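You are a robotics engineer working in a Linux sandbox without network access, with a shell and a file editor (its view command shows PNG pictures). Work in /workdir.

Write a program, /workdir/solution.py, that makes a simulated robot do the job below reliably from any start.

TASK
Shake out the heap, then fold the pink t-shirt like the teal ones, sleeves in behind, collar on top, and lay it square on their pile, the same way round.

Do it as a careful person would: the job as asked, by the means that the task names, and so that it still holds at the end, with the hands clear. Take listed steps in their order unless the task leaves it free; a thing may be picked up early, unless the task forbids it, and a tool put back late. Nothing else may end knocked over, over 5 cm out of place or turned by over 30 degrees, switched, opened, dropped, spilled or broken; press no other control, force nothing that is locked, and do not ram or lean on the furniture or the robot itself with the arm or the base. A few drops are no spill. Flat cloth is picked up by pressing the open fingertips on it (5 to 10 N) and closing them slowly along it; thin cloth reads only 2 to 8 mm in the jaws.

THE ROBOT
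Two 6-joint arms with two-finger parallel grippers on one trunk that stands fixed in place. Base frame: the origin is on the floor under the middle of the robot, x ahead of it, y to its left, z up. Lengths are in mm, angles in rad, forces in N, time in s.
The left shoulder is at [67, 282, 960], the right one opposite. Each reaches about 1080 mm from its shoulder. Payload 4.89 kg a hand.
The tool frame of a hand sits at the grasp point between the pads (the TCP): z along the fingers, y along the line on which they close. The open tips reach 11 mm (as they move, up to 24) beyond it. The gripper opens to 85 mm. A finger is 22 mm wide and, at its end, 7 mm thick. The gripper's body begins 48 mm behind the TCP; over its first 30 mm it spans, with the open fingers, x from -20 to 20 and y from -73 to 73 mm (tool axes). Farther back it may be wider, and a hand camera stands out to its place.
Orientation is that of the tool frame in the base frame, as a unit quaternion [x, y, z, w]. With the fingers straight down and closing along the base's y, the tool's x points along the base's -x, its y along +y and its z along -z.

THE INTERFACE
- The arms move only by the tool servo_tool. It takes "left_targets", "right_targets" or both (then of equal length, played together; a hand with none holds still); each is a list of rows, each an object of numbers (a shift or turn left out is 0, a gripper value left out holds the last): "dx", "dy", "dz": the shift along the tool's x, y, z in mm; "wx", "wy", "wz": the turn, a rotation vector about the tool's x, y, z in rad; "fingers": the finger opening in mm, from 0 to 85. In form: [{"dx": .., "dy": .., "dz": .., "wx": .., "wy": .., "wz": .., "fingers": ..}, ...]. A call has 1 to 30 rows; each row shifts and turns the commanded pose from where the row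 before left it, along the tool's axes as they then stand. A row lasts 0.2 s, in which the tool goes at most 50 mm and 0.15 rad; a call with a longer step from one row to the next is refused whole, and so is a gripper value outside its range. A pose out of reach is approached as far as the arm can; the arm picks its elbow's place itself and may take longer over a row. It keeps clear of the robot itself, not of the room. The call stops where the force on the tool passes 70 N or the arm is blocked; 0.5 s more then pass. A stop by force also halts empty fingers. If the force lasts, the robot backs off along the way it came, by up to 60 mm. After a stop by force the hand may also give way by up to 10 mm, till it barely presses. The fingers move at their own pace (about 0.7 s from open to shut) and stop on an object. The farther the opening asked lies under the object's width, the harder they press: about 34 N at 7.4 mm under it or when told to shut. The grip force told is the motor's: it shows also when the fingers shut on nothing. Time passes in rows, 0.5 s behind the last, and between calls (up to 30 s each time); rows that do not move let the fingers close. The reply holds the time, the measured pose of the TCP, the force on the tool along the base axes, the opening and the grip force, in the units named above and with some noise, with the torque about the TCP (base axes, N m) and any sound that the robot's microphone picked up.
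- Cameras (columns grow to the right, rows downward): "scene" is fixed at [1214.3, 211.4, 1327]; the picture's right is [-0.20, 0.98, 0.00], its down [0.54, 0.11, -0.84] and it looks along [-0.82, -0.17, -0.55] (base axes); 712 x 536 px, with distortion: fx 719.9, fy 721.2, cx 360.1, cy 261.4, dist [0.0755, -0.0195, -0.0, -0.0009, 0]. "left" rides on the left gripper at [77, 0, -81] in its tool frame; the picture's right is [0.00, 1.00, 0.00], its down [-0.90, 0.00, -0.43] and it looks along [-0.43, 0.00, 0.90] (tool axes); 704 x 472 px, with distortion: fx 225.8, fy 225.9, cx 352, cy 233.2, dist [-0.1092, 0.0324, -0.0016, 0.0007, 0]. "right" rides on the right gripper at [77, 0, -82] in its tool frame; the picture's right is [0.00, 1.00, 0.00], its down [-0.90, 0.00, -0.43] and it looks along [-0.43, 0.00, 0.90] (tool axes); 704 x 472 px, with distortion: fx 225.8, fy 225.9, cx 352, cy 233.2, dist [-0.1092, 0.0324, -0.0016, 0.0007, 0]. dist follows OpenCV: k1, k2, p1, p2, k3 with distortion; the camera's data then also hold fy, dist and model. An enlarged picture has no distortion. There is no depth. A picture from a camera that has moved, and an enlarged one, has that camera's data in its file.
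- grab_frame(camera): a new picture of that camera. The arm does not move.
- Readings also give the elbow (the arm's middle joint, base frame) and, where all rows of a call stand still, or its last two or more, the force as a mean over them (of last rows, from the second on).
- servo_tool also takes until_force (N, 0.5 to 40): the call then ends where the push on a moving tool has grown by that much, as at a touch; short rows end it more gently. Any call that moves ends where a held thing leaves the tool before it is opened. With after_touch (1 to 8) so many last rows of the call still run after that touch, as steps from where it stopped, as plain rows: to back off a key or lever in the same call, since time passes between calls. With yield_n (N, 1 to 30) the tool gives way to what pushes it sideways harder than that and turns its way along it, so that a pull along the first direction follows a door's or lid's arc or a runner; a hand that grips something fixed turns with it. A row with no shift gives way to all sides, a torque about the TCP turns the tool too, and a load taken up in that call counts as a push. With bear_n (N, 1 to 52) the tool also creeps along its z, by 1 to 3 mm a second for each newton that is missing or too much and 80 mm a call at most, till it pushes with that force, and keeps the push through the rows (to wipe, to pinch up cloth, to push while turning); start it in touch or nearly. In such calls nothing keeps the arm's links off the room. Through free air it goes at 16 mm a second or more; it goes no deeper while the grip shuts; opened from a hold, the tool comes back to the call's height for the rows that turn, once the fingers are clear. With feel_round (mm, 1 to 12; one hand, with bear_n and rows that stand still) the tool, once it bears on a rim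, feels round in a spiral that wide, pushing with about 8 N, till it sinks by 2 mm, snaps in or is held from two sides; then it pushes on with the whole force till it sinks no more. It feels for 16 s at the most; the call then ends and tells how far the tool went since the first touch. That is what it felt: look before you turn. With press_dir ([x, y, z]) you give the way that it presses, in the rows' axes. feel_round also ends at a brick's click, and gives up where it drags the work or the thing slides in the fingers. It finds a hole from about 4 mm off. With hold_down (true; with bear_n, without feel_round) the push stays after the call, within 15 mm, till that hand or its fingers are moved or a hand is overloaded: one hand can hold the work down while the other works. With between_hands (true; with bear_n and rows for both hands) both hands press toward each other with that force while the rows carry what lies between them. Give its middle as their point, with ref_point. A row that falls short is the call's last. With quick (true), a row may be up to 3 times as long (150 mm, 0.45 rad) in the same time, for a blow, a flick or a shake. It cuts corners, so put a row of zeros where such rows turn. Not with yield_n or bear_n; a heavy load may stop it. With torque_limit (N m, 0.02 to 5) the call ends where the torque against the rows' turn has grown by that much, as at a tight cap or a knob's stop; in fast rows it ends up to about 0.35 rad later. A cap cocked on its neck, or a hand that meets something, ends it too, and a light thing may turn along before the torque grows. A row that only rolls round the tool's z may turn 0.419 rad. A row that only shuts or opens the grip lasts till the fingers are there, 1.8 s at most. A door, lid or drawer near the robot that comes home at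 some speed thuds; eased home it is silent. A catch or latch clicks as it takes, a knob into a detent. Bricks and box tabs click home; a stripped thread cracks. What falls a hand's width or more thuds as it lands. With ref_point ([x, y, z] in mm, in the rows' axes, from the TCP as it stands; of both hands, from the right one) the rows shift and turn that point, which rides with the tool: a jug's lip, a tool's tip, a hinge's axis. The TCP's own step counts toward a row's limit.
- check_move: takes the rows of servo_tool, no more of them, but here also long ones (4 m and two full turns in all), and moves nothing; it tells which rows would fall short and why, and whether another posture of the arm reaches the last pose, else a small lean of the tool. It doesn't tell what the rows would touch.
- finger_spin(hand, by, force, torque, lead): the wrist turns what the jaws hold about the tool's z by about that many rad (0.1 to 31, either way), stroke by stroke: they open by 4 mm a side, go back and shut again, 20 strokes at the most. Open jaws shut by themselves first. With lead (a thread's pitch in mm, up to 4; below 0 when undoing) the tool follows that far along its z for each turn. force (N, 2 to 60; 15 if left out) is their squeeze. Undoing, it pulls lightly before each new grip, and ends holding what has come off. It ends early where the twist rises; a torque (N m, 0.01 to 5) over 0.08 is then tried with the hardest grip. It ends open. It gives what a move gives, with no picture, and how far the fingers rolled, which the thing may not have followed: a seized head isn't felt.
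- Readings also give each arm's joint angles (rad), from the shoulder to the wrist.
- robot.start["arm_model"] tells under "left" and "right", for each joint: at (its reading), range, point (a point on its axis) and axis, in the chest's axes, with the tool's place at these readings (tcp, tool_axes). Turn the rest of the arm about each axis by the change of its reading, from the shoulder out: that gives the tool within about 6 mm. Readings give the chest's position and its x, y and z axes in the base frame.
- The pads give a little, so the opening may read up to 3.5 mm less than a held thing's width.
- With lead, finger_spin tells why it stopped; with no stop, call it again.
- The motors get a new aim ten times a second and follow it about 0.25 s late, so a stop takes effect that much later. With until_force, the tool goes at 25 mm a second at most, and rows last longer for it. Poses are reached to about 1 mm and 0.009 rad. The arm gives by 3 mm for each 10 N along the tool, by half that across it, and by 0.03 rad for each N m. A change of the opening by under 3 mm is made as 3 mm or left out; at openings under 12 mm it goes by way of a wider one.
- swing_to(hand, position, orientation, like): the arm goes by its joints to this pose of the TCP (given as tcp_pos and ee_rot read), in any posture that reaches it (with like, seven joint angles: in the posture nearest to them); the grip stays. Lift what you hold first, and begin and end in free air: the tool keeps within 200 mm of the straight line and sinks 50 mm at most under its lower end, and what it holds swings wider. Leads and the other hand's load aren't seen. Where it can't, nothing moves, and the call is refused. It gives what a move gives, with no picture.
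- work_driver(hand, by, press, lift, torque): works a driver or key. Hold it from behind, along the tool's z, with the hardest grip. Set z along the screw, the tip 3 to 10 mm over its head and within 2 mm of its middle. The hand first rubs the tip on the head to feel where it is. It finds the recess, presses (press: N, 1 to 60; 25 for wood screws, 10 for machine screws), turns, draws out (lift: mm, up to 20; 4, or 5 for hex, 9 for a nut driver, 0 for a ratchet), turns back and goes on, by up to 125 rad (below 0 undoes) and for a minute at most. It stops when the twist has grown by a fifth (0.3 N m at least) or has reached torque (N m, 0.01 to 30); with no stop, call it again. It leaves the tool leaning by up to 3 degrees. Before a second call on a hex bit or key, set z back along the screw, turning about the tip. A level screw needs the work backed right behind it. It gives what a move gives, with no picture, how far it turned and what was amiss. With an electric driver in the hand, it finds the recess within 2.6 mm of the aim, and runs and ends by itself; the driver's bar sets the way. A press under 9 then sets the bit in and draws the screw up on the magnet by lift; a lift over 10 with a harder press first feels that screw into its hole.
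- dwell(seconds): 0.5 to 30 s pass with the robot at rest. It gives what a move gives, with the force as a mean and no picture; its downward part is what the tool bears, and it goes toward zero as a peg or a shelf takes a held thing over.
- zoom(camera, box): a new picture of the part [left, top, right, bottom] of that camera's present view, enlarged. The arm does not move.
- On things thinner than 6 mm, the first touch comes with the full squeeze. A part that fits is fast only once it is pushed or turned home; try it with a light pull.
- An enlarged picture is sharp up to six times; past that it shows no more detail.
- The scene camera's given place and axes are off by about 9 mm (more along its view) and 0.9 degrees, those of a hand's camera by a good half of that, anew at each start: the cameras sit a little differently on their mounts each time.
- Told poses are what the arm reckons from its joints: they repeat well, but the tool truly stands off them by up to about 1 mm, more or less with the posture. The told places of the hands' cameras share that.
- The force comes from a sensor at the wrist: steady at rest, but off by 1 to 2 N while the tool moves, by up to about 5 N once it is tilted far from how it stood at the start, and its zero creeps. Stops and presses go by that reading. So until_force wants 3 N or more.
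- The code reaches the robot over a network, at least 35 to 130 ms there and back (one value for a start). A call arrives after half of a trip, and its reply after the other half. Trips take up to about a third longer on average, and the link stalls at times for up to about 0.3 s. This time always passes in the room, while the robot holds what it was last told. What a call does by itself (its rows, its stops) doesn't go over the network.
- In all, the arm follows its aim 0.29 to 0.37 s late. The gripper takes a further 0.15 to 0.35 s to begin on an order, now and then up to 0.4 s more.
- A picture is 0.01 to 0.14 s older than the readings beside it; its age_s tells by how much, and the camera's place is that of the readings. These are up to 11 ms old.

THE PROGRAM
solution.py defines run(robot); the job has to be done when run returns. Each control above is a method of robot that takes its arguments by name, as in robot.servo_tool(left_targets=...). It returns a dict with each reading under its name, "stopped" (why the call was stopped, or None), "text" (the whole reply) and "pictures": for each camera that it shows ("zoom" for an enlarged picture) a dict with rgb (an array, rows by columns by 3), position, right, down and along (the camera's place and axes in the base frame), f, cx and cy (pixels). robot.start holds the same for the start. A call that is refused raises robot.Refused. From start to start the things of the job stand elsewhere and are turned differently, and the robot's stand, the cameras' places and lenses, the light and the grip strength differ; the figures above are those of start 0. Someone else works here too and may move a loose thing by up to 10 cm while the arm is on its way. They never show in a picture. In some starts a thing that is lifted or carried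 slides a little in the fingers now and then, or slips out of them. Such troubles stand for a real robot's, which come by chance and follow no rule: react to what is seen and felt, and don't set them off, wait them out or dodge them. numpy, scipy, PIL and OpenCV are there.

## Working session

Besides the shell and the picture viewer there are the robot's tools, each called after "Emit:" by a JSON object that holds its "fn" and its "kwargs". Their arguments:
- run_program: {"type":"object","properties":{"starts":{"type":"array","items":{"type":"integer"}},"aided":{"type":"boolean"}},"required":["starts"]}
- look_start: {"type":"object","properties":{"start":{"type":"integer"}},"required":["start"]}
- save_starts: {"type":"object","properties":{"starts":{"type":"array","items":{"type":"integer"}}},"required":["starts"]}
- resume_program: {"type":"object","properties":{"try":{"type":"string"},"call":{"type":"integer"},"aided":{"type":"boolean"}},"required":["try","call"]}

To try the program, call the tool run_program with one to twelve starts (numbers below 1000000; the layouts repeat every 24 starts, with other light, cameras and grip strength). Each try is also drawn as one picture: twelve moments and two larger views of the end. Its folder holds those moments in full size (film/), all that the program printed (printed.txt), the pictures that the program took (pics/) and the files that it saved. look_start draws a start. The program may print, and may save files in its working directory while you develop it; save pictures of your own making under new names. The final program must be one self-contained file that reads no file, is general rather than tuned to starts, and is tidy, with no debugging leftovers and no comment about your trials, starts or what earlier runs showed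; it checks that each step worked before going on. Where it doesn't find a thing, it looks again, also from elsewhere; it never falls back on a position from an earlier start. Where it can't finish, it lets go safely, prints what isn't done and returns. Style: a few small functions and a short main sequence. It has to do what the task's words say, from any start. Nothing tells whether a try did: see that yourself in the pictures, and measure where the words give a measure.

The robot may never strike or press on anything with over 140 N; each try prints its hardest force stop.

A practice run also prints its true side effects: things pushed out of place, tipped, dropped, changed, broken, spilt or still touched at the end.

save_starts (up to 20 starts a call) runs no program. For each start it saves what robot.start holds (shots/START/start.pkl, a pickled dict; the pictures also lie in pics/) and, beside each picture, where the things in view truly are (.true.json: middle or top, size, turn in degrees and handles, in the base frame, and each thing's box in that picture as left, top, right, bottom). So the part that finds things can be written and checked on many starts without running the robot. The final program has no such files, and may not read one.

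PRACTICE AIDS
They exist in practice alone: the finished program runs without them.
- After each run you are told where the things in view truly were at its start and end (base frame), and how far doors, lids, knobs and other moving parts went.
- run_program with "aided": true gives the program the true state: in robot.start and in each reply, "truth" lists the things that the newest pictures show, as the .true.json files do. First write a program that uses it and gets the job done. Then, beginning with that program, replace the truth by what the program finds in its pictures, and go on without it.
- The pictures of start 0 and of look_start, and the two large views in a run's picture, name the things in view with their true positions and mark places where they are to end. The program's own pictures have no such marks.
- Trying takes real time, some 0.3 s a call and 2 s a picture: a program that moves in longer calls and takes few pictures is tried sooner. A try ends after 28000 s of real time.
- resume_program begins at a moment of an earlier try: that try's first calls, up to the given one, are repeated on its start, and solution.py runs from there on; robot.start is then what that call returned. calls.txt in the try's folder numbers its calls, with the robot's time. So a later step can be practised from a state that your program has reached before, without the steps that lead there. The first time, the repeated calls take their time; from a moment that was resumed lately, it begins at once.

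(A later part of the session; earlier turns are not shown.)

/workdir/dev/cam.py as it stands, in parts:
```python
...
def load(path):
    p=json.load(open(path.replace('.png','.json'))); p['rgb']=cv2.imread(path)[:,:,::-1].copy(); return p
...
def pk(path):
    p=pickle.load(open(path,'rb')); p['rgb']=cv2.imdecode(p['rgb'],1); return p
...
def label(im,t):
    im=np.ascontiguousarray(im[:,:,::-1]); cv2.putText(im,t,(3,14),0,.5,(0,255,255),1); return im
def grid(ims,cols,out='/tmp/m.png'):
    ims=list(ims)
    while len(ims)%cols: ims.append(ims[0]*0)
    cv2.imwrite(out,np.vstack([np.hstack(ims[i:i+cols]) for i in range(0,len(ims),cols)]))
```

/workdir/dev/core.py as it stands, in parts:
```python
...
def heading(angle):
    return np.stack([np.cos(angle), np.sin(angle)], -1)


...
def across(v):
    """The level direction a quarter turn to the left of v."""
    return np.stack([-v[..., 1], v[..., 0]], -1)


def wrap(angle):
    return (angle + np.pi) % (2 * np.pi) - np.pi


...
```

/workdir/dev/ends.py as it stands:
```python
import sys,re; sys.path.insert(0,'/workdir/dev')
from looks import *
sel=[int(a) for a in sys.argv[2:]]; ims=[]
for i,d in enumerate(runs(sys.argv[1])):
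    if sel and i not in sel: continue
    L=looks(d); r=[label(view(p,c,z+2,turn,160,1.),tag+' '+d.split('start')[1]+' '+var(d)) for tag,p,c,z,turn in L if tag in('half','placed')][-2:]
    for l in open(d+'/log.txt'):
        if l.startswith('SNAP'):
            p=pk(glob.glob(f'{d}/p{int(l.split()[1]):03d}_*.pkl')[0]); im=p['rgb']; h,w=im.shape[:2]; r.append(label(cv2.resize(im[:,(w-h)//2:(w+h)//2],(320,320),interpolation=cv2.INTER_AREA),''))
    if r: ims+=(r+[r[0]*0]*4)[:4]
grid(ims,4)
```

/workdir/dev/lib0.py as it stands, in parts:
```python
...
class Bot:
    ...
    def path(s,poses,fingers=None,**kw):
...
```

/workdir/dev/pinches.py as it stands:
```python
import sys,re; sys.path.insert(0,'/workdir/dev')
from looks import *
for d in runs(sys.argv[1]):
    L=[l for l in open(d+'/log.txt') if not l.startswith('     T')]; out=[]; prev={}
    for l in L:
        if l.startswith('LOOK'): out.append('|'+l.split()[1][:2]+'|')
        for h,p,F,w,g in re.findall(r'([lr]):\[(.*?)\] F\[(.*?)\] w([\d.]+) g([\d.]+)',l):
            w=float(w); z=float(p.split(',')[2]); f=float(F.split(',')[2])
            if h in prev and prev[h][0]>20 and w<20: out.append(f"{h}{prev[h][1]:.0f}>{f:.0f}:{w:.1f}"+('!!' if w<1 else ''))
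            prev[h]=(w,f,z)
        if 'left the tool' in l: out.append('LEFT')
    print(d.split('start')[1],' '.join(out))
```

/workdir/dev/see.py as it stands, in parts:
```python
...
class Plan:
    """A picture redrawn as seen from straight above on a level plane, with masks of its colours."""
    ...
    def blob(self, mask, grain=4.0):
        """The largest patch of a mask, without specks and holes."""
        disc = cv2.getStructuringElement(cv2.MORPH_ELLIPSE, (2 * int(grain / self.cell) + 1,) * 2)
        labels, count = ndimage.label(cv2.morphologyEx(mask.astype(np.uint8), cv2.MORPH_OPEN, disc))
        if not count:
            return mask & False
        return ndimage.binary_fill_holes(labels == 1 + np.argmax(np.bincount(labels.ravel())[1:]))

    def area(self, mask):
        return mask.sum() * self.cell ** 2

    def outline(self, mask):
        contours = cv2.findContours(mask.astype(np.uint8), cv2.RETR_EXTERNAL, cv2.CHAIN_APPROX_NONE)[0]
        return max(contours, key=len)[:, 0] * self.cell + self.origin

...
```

```bash
cd /workdir; tail -32 dev/e5.py; python3 dev/ends.py 9 3 4 6 8 10 11; cp /tmp/m.png /tmp/m1.png; python3 dev/looks.py 8 -t strip,half,placed -r 1.7 -H 220 -c 6; cp /tmp/m.png /tmp/m2.png
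```

```text
            W=one(rig,arcs(H+a*(L-30),H+a*30,26),e); h=list(W)[0]; pinch(rig,W,w=85,bear=7); rig.go({h:W[h][1:]},step=40); open_pressed(rig,h,740+6)
        else: two(rig,[at(p,z,y) for p,z in arcs(H+a*(L-ds),H+a*ds,24)],jj,inw,w)
        O=look(rig,H+a*110,'half'); s,yy=(O-H)@a,(O-H)@e; s1=np.median(s[(np.abs(yy)<50)&(s>100)]); near_=s>s1-40; ym=(yy[near_].max()+yy[near_].min())/2; hw=np.ptp(yy[near_])/2
        F=H+a*s1+e*ym; G=PC+pa*97; gapd=(G-F)@pa
        def mv(pts,jaws,inward=None,w=54,bear=None,step=35,mid=None,thick=1):
            W=one(rig,pts,jaws,['left']); h='left'; jw=across(heading(W[h][0][3]))
            pinch(rig,W,{h:jw*np.sign(jw@inward)} if inward is not None else None,w=w,bear=bear,thick=thick)
            if mid: rig.go({h:W[h][1:mid+1]},step=step); snap(); rig.go({h:W[h][mid+1:]},step=step)
            else: rig.go({h:W[h][1:]},step=step)
        if k in(2,3):
            z=(62,110)[k-2]
            mv([(F-a*24,0),(F,20),(G-pa*300,25),(G-pa*225,z),(G-pa*150,z),(G-pa*20,62)],a,-a,mid=4); release(rig,['left'])
        elif k in(4,11):
            mv([(F-a*18,0),(F,20),(G-pa*300,25),(G-pa*235,75),(G-pa*150,75),(G-pa*18,66)],e,None,85,7,mid=4,thick=4); open_pressed(rig,'left',790+6)
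        elif k in(5,6):
            c=F-a*100
            mv([(c,0),(c,160),(PC,160),(PC,66)],(e,a)[k-5],None,85,7,mid=2,thick=4); open_pressed(rig,'left',790+6)
        elif k==7:
            d=unit(a-e); c=F-e*hw-d*26; g=G-pe*90-unit(pa-pe)*26; back=unit(pa-pe)
            mv([(c,0),(c+a*30,20),(g-back*300,20),(g-back*270,62),(g-back*150,62),(g,62)],d,-d,mid=4); release(rig,['left'])
        elif k in(8,9):
            mv([(F-a*24,0),(F,12),(G-pa*255,14)],a,-a); release(rig,['left'])
            O=look(rig,G-pa*330,'near',hands=['left'])
            for g in(1,-1):
                c=O[np.argmax(O@(pa+g*pe))]; d=unit(pa+g*pe) if k==8 else pa; p=c-pa*22-pe*g*18; t=G-pa*165+pe*g*70
                mv([(p,0),(p,60),((p+t)/2,80),(t,62)],d,-d); release(rig,['left'])
                O=look(rig,G-pa*250,'corner',hands=['left'],z=765)
            pl=O[np.abs((O-G)@pe)<30]; F=G+pa*((pl-G)@pa).max()
            mv([(F-pa*24,50),(F,60),(G-pa*20,60)],pa,-pa); release(rig,['left'])
        elif k==10:
            two(rig,[at(F-a*24,0,62),at(F,25,62),at(G-pa*300,30,62,pe),at(G-pa*225,70,62,pe),at(G-pa*20,64,62,pe)],[ja]*2+[jp]*3,(-a,-a),w=54,thick=1)
    look(rig,PC,'placed',z=795,hands=['left'],h=400); snap()
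```

View /tmp/m1.png

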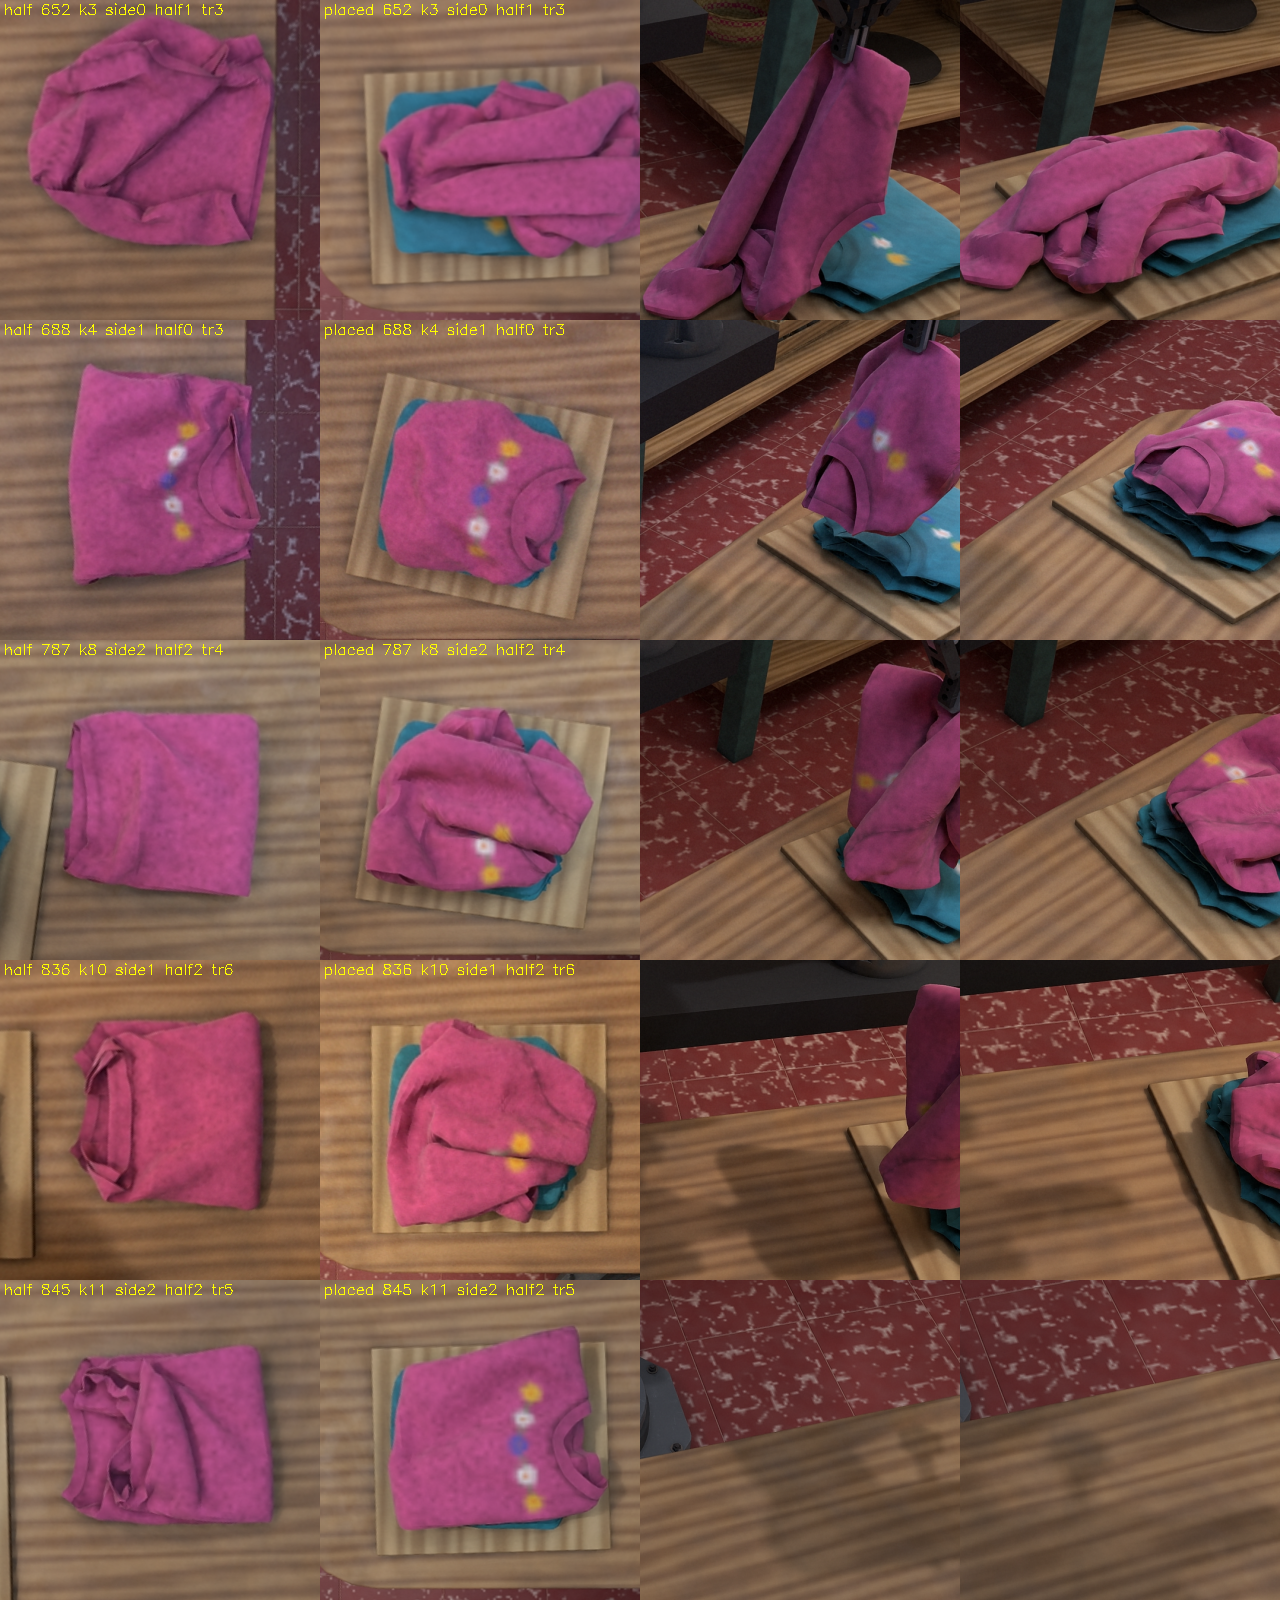

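View /tmp/m2.png

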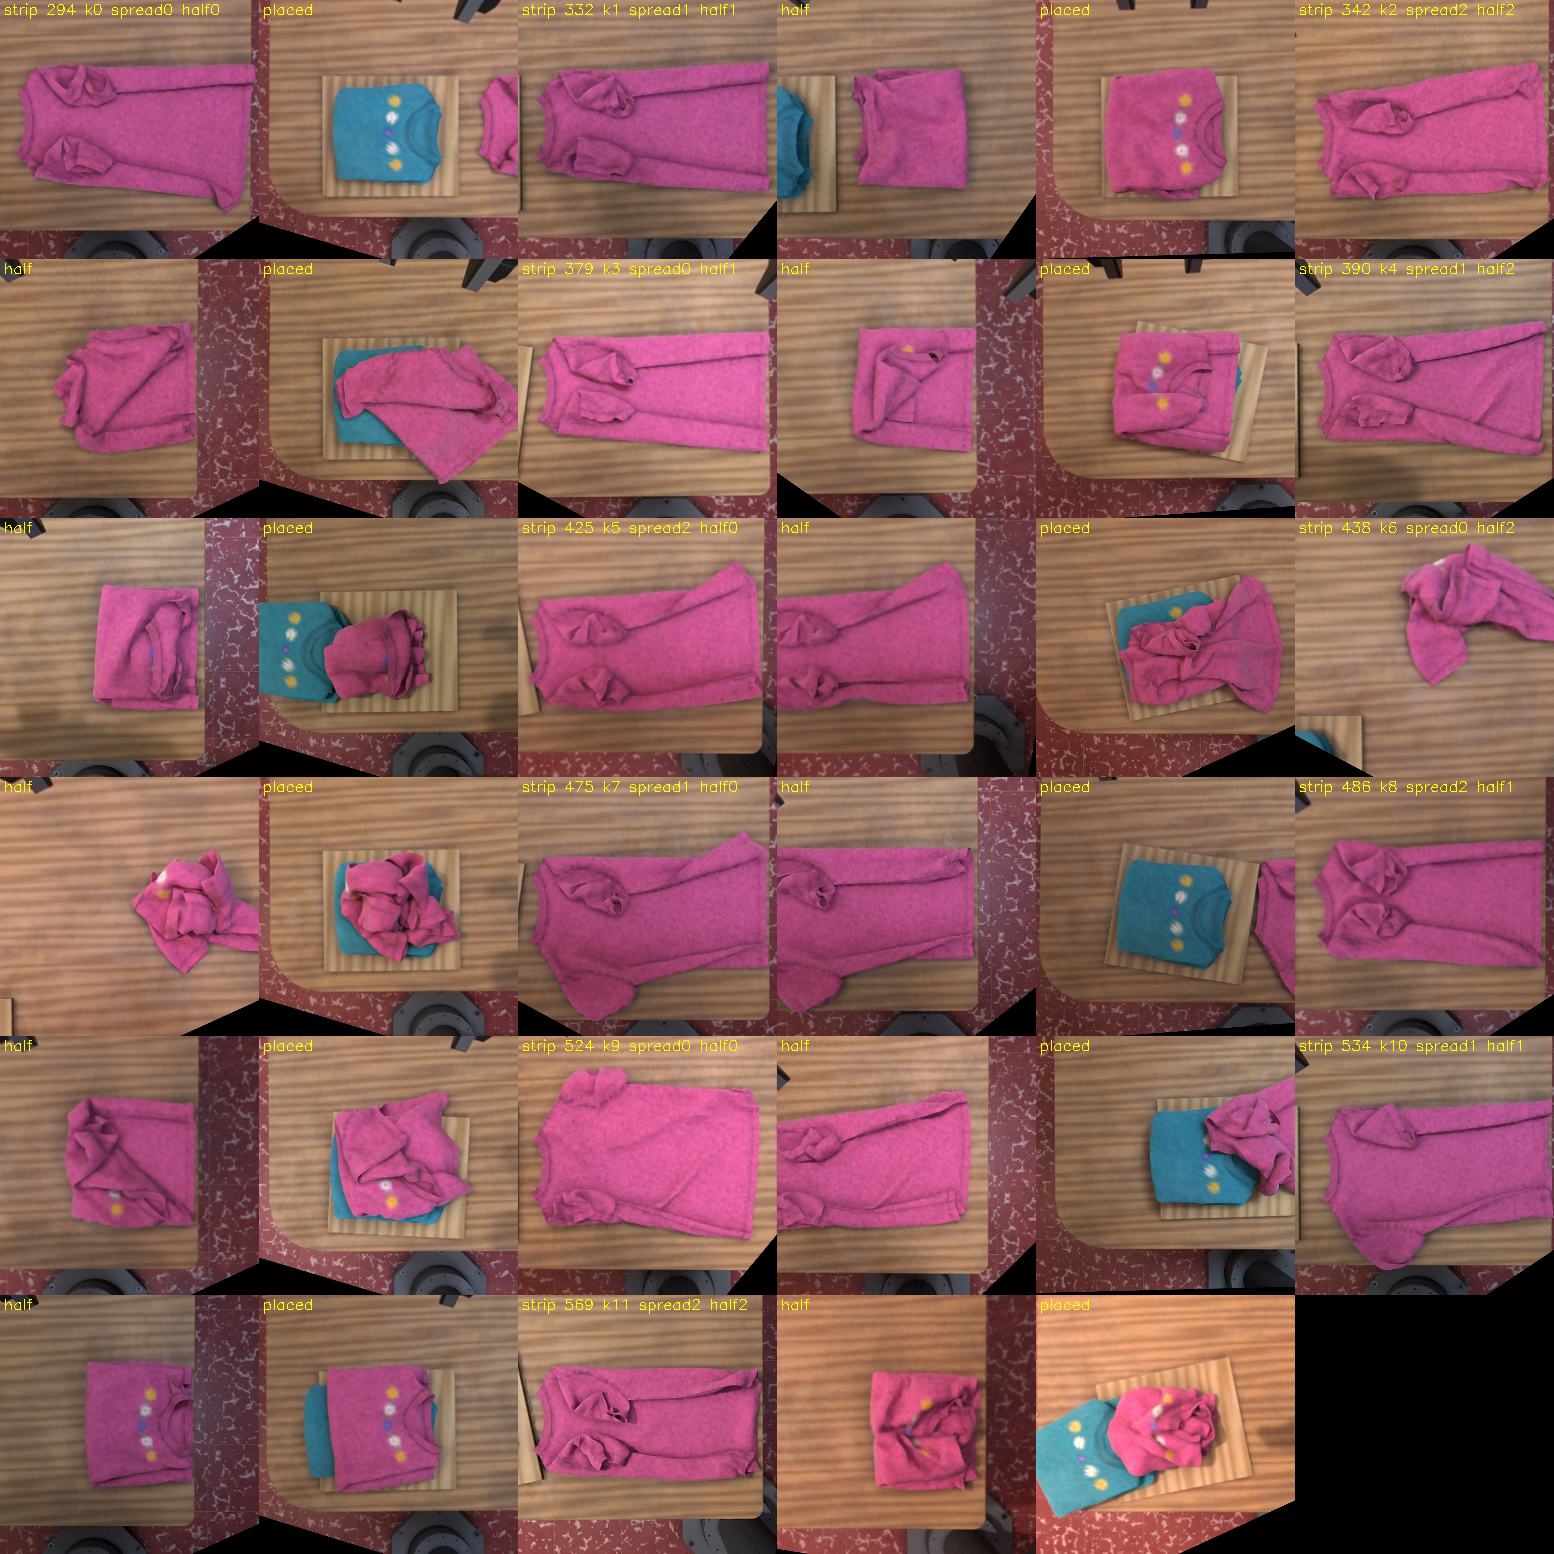

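```bash
cd /workdir; python3 dev/pinches.py 9; python3 dev/tp.py 2>&1 | head -5; grep -v '^     T' runs/009_start764/log.txt | cut -c1-250 | tail -32
```

```text
582 |he|
620 |he| l11>12:3.8 r9>12:4.9 |la| l8>6:2.1 r7>6:1.8 |fl| r7>7:2.4 r7>9:2.8 l9>8:2.4 l7>8:3.1 |st| l9>11:2.4 r14>13:0.0!! r15>14:3.8 |ha| l7>8:4.5 |pl|
643 |he| l9>10:4.5 r10>10:7.5 |la| l7>6:2.4 r7>10:1.5 |fl| l8>9:2.1 r8>7:2.1 l8>7:3.3 r7>8:2.1 |st| l11>13:2.7 r9>9:3.3 |ha| l6>6:4.5 |pl|
652 |he| l10>11:6.7 r8>9:4.0 |la| l6>8:2.1 r9>9:1.7 |fl| l6>7:2.1 l10>11:4.0 |st| r7>5:1.7 r8>10:2.1 |st| l8>12:2.3 r6>7:0.0!! r6>7:0.0!! r8>9:0.0!! |ha| l7>7:3.1 |pl|
688 |he| l6>5:4.5 r16>20:3.8 |la| l6>6:1.9 r11>12:1.9 |fl| r9>8:2.6 r10>14:1.9 r8>9:1.6 r10>11:1.9 |st| r10>15:3.5 |st| l13>14:0.0!! r10>13:1.9 l13>15:1.6 |ha| l6>7:3.2 |pl|
709 |he|
726 |he|
764 |he| l10>14:4.4 r10>10:4.4 |la| l5>7:2.0 r6>7:2.4 |fl| r5>5:2.0 r8>8:2.0 l9>7:2.0 l8>21:2.8 |st| l13>15:3.6 r7>8:3.6 |ha| l6>9:3.6 |pl|
787 |he| l7>8:4.7 r7>10:3.9 |la| l8>8:2.0 r9>9:2.3 |fl| l8>9:3.5 r8>7:2.3 l6>9:3.9 r6>6:2.0 |st| l11>13:5.5 r14>16:5.9 |ha| l7>6:3.9 |pl|
798 |he| l9>10:5.2 r7>6:3.6 |la|
836 |he| l11>11:4.7 r10>11:8.1 |la| l7>7:1.6 r7>8:1.6 |fl| r6>5:2.5 r7>6:1.9 l7>5:0.0!! l7>8:1.6 l7>5:1.9 |st| l11>8:6.5 r16>17:5.3 |ha| l7>8:4.0 |pl|
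845 |he| l10>8:5.2 r6>8:8.1 |la| l6>7:1.9 r6>7:1.5 |fl| l8>8:3.0 r6>5:1.9 l8>9:4.4 r6>7:3.0 |st| l10>9:8.5 r15>17:3.0 |ha| l8>7:3.3 |pl|
0  | far=l    1.3    0.8    1.2 | far=r   36.7   71.0    4.1 0.55s
1  | far=l   35.8    4.1    1.7 | far=r   36.9   59.6   69.9 0.59s
2  | far=l   94.8   91.0    3.2 | far=r    0.9    1.6    1.8 0.34s
3  | far=l    0.2    2.3   33.7 | far=r  220.9  410.7  182.3 0.48s
4  | far=l    1.2    0.5    1.5 | far=r    0.5    3.5    1.4 0.51s
travel gaps [ -8   3 -17  15   3]
64 t 98.2 dt3 rows 9 l:[415.2, 663.0, 1084.3] F[0.2, -0.2, -0.4] w54.8 g0.0 
65 t 100.9 dt4 rows 10 r:[416.2, 230.5, 808.9] F[0.4, -0.7, 0.3] w54.0 g0.0 
66 t 103.1 dt2 rows 8 l:[562.8, 230.0, 809.2] F[0.0, -0.1, -0.1] w54.8 g0.0 
67 t 104.2 dt5 rows 2 l:[563.5, 230.3, 778.7] F[-0.4, -0.8, 0.4] w54.8 g0.0 r:[416.3, 230.3, 777.6] F[0.4, -0.2, 0.5] w54.0 g0.1 
68 t 105.1 dt8 rows 1 l:[562.8, 229.9, 763.5] F[-1.0, -2.8, 13.1] w56.0 g4.1 r:[417.3, 230.9, 762.7] F[-0.3, -0.8, 6.8] w54.8 g1.3 
69 t 107.7 dt35 rows 3 l:[563.9, 203.1, 768.4] F[1.2, -0.7, 14.7] w3.6 g9.5 r:[418.1, 204.2, 766.7] F[0.3, -1.5, 8.2] w3.6 g32.1 
70 t 110.9 dt46 rows 13 l:[562.3, -93.9, 787.4] F[-0.5, 0.1, -0.2] w2.8 g6.3 r:[417.3, -93.2, 788.1] F[0.4, 0.1, 1.4] w3.6 g31.4 
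71 t 112.2 dt19 rows 1 l:[562.5, -93.5, 787.1] F[0.0, -0.3, -0.1] w24.0 g0.0 r:[417.5, -93.1, 788.0] F[0.5, -0.1, 0.6] w23.6 g0.1 
72 t 113.2 dt12 rows 1 l:[562.2, -93.5, 838.5] F[-0.5, -0.6, -0.6] w24.0 g0.1 r:[417.4, -93.0, 839.0] F[0.8, -0.2, 0.0] w23.6 g0.1 
travel gaps [ 8 15  3 15  3]
73 t 115.2 dt10 rows 5 l:[507.9, -46.1, 1118.5] F[-0.3, -0.3, -0.8] w60.0 g0.0 
74 t 117.4 dt3 rows 8 r:[472.7, -547.8, 1083.0] F[0.7, 0.2, -0.4] w60.8 g0.0 
LOOK half 75 at 489 -27 740 0.000
75 zoom {'camera': 'left', 'box': [150, 0, 550, 290]}
plan [0.0] 0
76 t 119.4 dt4 rows 5 l:[495.5, 49.3, 809.1] F[0.5, -0.6, 0.2] w54.0 g0.1 r:[492.3, -420.1, 1083.7] F[0.1, -0.4, -0.2] w54.8 g0.1 
77 t 120.4 dt7 rows 2 l:[495.4, 49.7, 777.5] F[0.0, -0.6, -0.1] w54.0 g0.1 
78 t 121.3 dt9 rows 1 l:[495.4, 48.8, 764.5] F[0.3, -0.8, 6.4] w54.4 g2.7 
79 t 123.2 dt23 rows 3 l:[495.5, 22.2, 768.9] F[0.5, 2.2, 9.3] w3.6 g31.2 
80 t 126.7 dt35 rows 14 l:[457.5, 377.1, 884.9] F[0.2, -0.5, -0.4] w3.2 g32.0 
81 zoom {'camera': 'scene', 'box': [405, 281, 712, 511]}
SNAP 81
82 t 128.5 dt21 rows 5 l:[453.0, 507.0, 829.0] F[0.7, -1.1, -0.1] w3.2 g31.8 
83 t 129.7 dt11 rows 1 l:[453.1, 507.0, 828.9] F[0.2, -0.6, -0.2] w30.4 g0.1 
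84 t 131.6 dt10 rows 6 l:[486.1, 429.1, 1134.8] F[-0.1, -0.5, -0.8] w60.4 g0.1 r:[472.2, -293.4, 1083.5] F[0.5, -0.3, -0.5] w60.8 g0.0 
LOOK placed 85 at 456 429 795 0.000
85 zoom {'camera': 'left', 'box': [150, 0, 550, 290]}
86 grab_frame {'camera': 'left'}
teal [([456, 429, 779], -178.0), ([451, 423, 759], 179.0), ([452, 422, 744], -179.0)]
87 zoom {'camera': 'scene', 'box': [433, 326, 712, 536]}
SNAP 87
```

```bash
cd /workdir; python3 dev/looks.py 9 -t flat,strip -r 1.7 -H 260 -c 6
```

```text
(no output)
```

View /tmp/m.png

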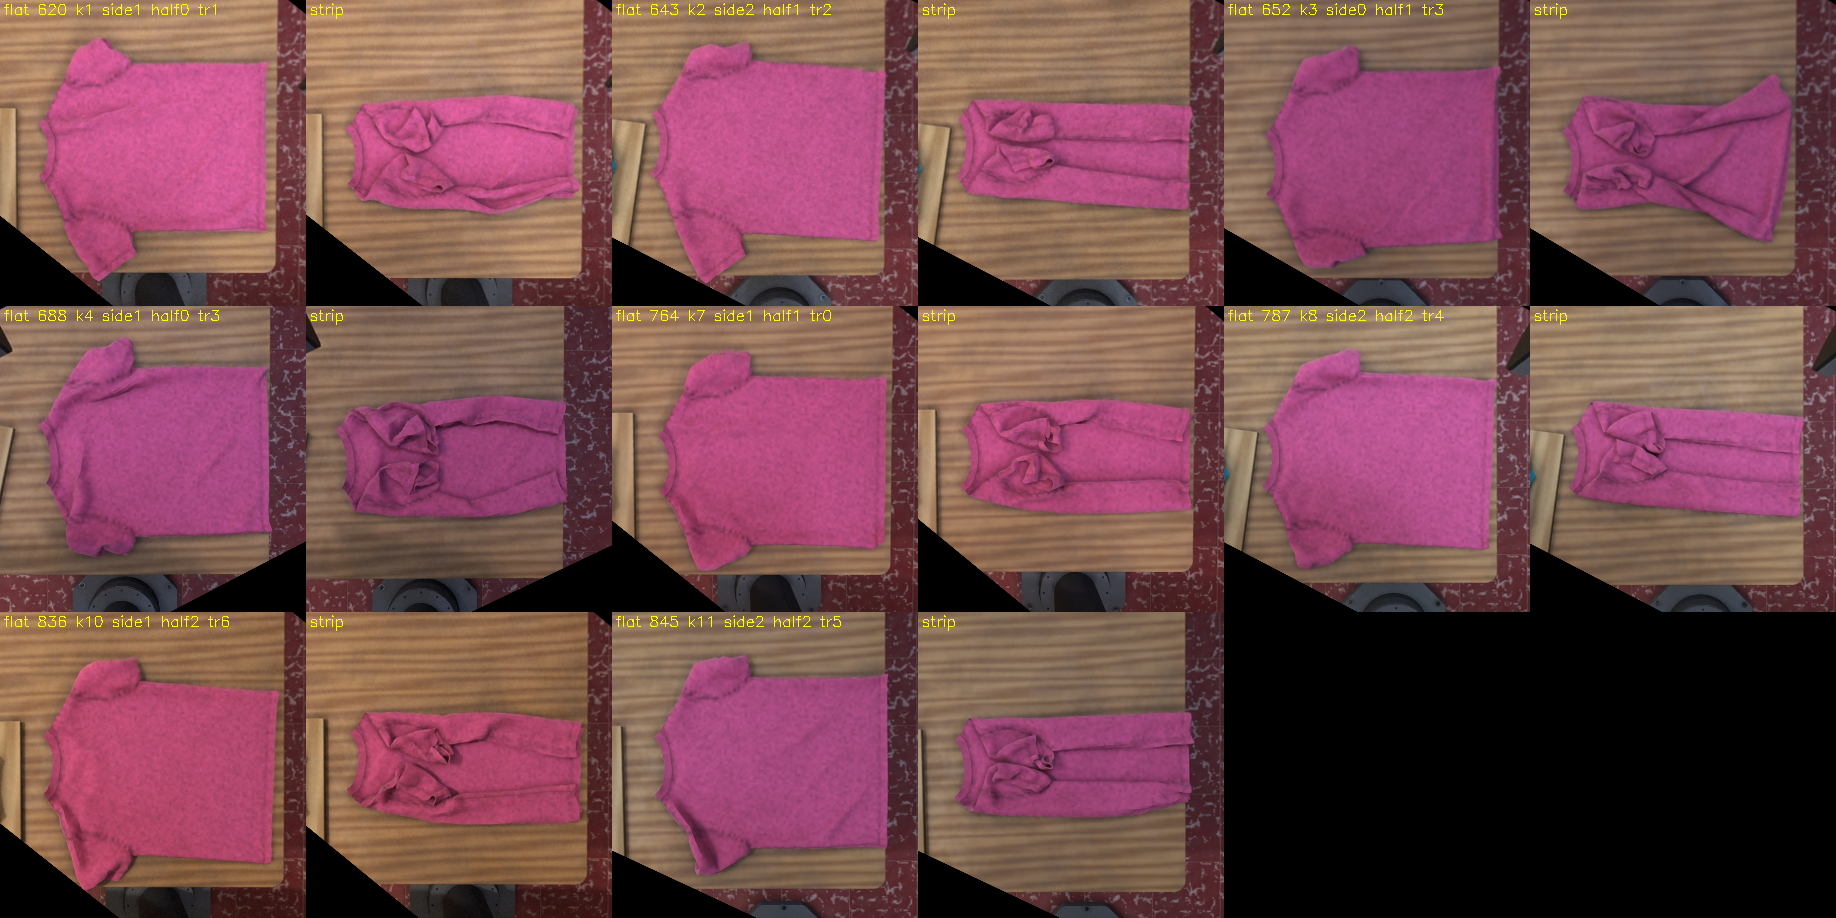

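```bash
cd /workdir; cat > /tmp/t1.py <<'E'
import sys,pickle,time; sys.path.insert(0,'/workdir/dev')
exec(open('/workdir/dev/core.py').read()); exec(open('/workdir/dev/see.py').read())
L=pickle.load(open('dev/layouts.pkl','rb'))
def sight(pictures):
    best=0,None
    for height in range(550,1000,15):
        views=[Plan(p,(750,150),height,half=800,cell=8) for p in pictures]
        seen=sum((v.rgb.max(-1)>0)*1 for v in views)
        score=0; places=[]
        for colour in('pink','teal'):
            votes=sum(getattr(v,colour)*1 for v in views)
            m=views[0].blob(votes>=2,12); 
            if not m.any(): break
            near=np.linalg.norm(views[0].places-views[0].places[m].mean(0),axis=-1)<300
            score+=(votes*(votes-1))[m].sum()/(votes*(seen-1))[near].sum(); places.append(views[0].places[m].mean(0))
        else:
            if score>best[0]: best=score,height,places
    return best
for k in list(range(24))+[30,54,78]:
    st=pickle.load(open(f'shots/{k}/start.pkl','rb')); t=time.time(); b=sight(list(st['pictures'].values())); T=L[k%24]['things']
    print(k,'%.2f'%b[0],b[1],b[1] and (np.int32(b[2][0]-T['pink t-shirt']['centre'][:2]),np.int32(b[2][1]-T['folded teal t-shirt']['centre'][:2])),'%.1fs'%(time.time()-t), np.int32(st['left_tcp_pos']),np.int32(st['right_tcp_pos']))
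E
python3 /tmp/t1.py
```

```text
0 1.55 760 (array([0, 3], dtype=int32), array([-3, -4], dtype=int32)) 1.4s [ 619  314 1093] [ 603 -173 1101]
1 1.35 760 (array([1, 0], dtype=int32), array([ -5, -47], dtype=int32)) 1.5s [ 545  267 1011] [ 589 -297 1103]
2 1.64 775 (array([0, 1], dtype=int32), array([-13,  -7], dtype=int32)) 1.2s [ 558   48 1070] [ 503 -538 1107]
3 1.42 760 (array([-1, -5], dtype=int32), array([  7, -83], dtype=int32)) 1.2s [ 389  516 1106] [ 560   10 1055]
4 1.55 760 (array([0, 0], dtype=int32), array([  0, -19], dtype=int32)) 1.5s [ 571  195 1035] [ 560 -215 1095]
5 1.08 760 (array([-1, -2], dtype=int32), array([ 61, -76], dtype=int32)) 1.4s [ 600  237 1018] [ 672 -245 1042]
6 1.50 745 (array([0, 7], dtype=int32), array([-12, -16], dtype=int32)) 1.4s [ 643   70 1004] [ 410 -428 1008]
7 1.32 760 (array([3, 4], dtype=int32), array([ 38, -48], dtype=int32)) 1.6s [ 461  476 1077] [ 472   37 1081]
8 1.66 760 (array([-3,  5], dtype=int32), array([  0, -23], dtype=int32)) 1.3s [ 410  459 1096] [ 465   90 1067]
9 1.58 760 (array([-1,  3], dtype=int32), array([-2,  7], dtype=int32)) 1.0s [ 560  -19 1081] [ 461 -511 1072]
10 1.58 760 (array([ 0, 18], dtype=int32), array([-3, 12], dtype=int32)) 1.0s [ 530  182 1028] [ 651 -311 1040]
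11 1.67 745 (array([ 1, -3], dtype=int32), array([ 16, -38], dtype=int32)) 1.0s [ 463  540 1019] [ 470   63 1062]
12 1.10 760 (array([ 1, -5], dtype=int32), array([-52, -63], dtype=int32)) 1.0s [ 560   22 1057] [ 589 -400 1027]
13 1.04 745 (array([ -6, -10], dtype=int32), array([ 41, -67], dtype=int32)) 1.1s [ 614  270 1007] [ 643 -281 1065]
14 1.61 745 (array([10,  9], dtype=int32), array([13, 32], dtype=int32)) 1.2s [ 522  203 1049] [ 529 -183 1105]
15 1.48 760 (array([5, 6], dtype=int32), array([  0, -23], dtype=int32)) 1.4s [ 557  -51 1032] [ 526 -601 1087]
16 1.55 775 (array([-8,  2], dtype=int32), array([ -2, -17], dtype=int32)) 1.3s [ 472  -39 1113] [ 447 -394 1084]
17 1.60 760 (array([ 3, 12], dtype=int32), array([-5,  7], dtype=int32)) 1.2s [ 556   73 1092] [ 510 -425 1029]
18 1.30 760 (array([3, 6], dtype=int32), array([-5,  6], dtype=int32)) 1.5s [ 550  300 1029] [ 603 -108 1074]
19 1.17 760 (array([7, 5], dtype=int32), array([ 9, -2], dtype=int32)) 1.5s [ 639  334 1094] [ 510 -231 1106]
20 0.00 None None 1.1s [ 608  156 1013] [ 668 -400 1057]
21 0.99 715 (array([ 24, -23], dtype=int32), array([24, 43], dtype=int32)) 1.4s [ 469  -68 1106] [ 433 -450 1086]
22 1.79 775 (array([2, 5], dtype=int32), array([-50, -49], dtype=int32)) 1.3s [ 616  406 1050] [ 588 -146 1026]
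23 1.28 760 (array([0, 4], dtype=int32), array([-1,  9], dtype=int32)) 1.5s [ 558  -50 1038] [ 442 -471 1043]
30 1.61 760 (array([0, 6], dtype=int32), array([ -9, -25], dtype=int32)) 1.4s [ 553   89 1041] [ 539 -417 1093]
54 1.56 775 (array([3, 5], dtype=int32), array([ -1, -41], dtype=int32)) 1.2s [ 553   89 1102] [ 555 -532 1065]
78 1.49 745 (array([10,  4], dtype=int32), array([ 36, -12], dtype=int32)) 1.4s [ 557   55 1043] [ 525 -429 1092]
```

```bash
cd /workdir; cat > /tmp/t2.py <<'E'
import sys,pickle,time,glob; sys.path.insert(0,'/workdir/dev')
from cam import pk,grid,label
exec(open('/workdir/dev/core.py').read()); exec(open('/workdir/dev/see.py').read())
L=pickle.load(open('dev/layouts.pkl','rb')); ims=[]
for d in sorted(glob.glob('runs/009_*')):
    k=int(d.split('start')[1]); T=L[k%24]['things']['folded teal t-shirt']; c=np.array(T['centre'][:2]); pa=np.radians(T['yaw']-90)
    for f in sorted(glob.glob(d+'/p0*_zoom.pkl'))[:2]:
        v=Plan(pk(f),c,788,half=170,cell=1.); m=v.blob(v.teal); O=v.outline(m)
        angs=np.radians(np.arange(0,90,.5)); A=angs[np.argmin([np.ptp(O@heading(t))*np.ptp(O@across(heading(t))) for t in angs])]
        a=heading(A); e=across(a); mid=a*((O@a).max()+(O@a).min())/2+e*((O@e).max()+(O@e).min())/2
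        P=v.places[m&~v.teal]; Pm=v.places[ndimage.binary_erosion(m,iterations=8)&((v.hue<150)|(v.hue>225)|(v.saturation<.3))]
        A2=A+np.round(wrap(pa-A)/(np.pi/2))*np.pi/2; a=heading(A2); e=across(a)
        print(k,'ang %.1f'%np.degrees(wrap(A2-pa)),'size',np.int32([np.ptp(O@a),np.ptp(O@e)]),'centroid-mid',np.round([(v.places[m].mean(0)-mid)@a,(v.places[m].mean(0)-mid)@e],1),'print',len(Pm),np.int32([(Pm.mean(0)-mid)@a,(Pm.mean(0)-mid)@e]),np.int32([(Pm@a).std(),(Pm@e).std()]),'fill %.3f'%(v.area(m)/np.ptp(O@a)/np.ptp(O@e)))
        im=v.rgb.copy(); im[ndimage.binary_erosion(m,iterations=8)&((v.hue<150)|(v.hue>225)|(v.saturation<.3))]//=2; cv2.polylines(im,[np.int32(O-v.origin)],True,(255,0,0)); 
    ims.append(label(im.transpose(1,0,2)[::-1,::-1],str(k)))
grid(ims,4)
E
python3 /tmp/t2.py
```

```text
582 ang -2.0 size [184 168] centroid-mid [0.9 1.6] print 1342 [-10   1] [ 6 43] fill 0.898
582 ang -1.5 size [183 167] centroid-mid [1.1 1.4] print 1356 [-10   1] [ 6 43] fill 0.901
620 ang -2.0 size [188 171] centroid-mid [1.2 1.8] print 1463 [-10   2] [ 6 44] fill 0.896
620 ang -2.5 size [186 169] centroid-mid [1.3 2. ] print 1471 [-10   3] [ 6 44] fill 0.900
643 ang -2.5 size [187 171] centroid-mid [0.8 1.6] print 1390 [-10   1] [ 6 44] fill 0.892
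643 ang -2.5 size [187 170] centroid-mid [0.8 1.6] print 1393 [-11   1] [ 6 44] fill 0.897
652 ang -2.5 size [192 175] centroid-mid [0.9 1.5] print 1497 [-11   1] [ 6 45] fill 0.897
652 ang -2.5 size [193 175] centroid-mid [1.  1.6] print 1523 [-10   2] [ 6 45] fill 0.896
688 ang -2.0 size [188 172] centroid-mid [0.8 1.4] print 1409 [-10   1] [ 6 44] fill 0.893
688 ang -2.0 size [189 172] centroid-mid [0.8 1.3] print 1399 [-10   1] [ 6 44] fill 0.896
709 ang -1.5 size [190 174] centroid-mid [0.8 1.5] print 1526 [-10   2] [ 6 45] fill 0.891
709 ang -1.5 size [191 173] centroid-mid [1.  1.6] print 1563 [-10   2] [ 6 44] fill 0.893
726 ang -2.0 size [191 174] centroid-mid [0.9 1.7] print 1452 [-10   1] [ 6 45] fill 0.896
726 ang -2.0 size [191 173] centroid-mid [1.7 1.8] print 1441 [-10   2] [ 6 45] fill 0.901
764 ang -2.5 size [186 169] centroid-mid [1.5 2.3] print 1368 [-10   3] [ 6 44] fill 0.895
764 ang -2.0 size [185 168] centroid-mid [1.8 1.8] print 1411 [-9  3] [ 6 43] fill 0.899
787 ang -2.5 size [187 170] centroid-mid [0.9 1.8] print 1443 [-10   2] [ 6 44] fill 0.891
787 ang -2.5 size [187 170] centroid-mid [0.9 1.8] print 1449 [-10   2] [ 6 44] fill 0.893
798 ang -2.0 size [190 174] centroid-mid [1.2 1.1] print 1469 [-10   1] [ 6 45] fill 0.899
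798 ang -2.0 size [191 173] centroid-mid [1.  1.4] print 1469 [-10   1] [ 6 45] fill 0.899
836 ang -2.0 size [191 173] centroid-mid [1.5 2.1] print 1433 [-10   3] [ 6 45] fill 0.899
836 ang -2.0 size [190 172] centroid-mid [1.5 2.3] print 1483 [-10   3] [ 6 45] fill 0.906
845 ang -2.5 size [190 173] centroid-mid [1.  1.5] print 1446 [-10   1] [ 6 45] fill 0.895
845 ang -3.0 size [189 172] centroid-mid [1.4 2.7] print 1463 [-10   2] [ 6 45] fill 0.905
```

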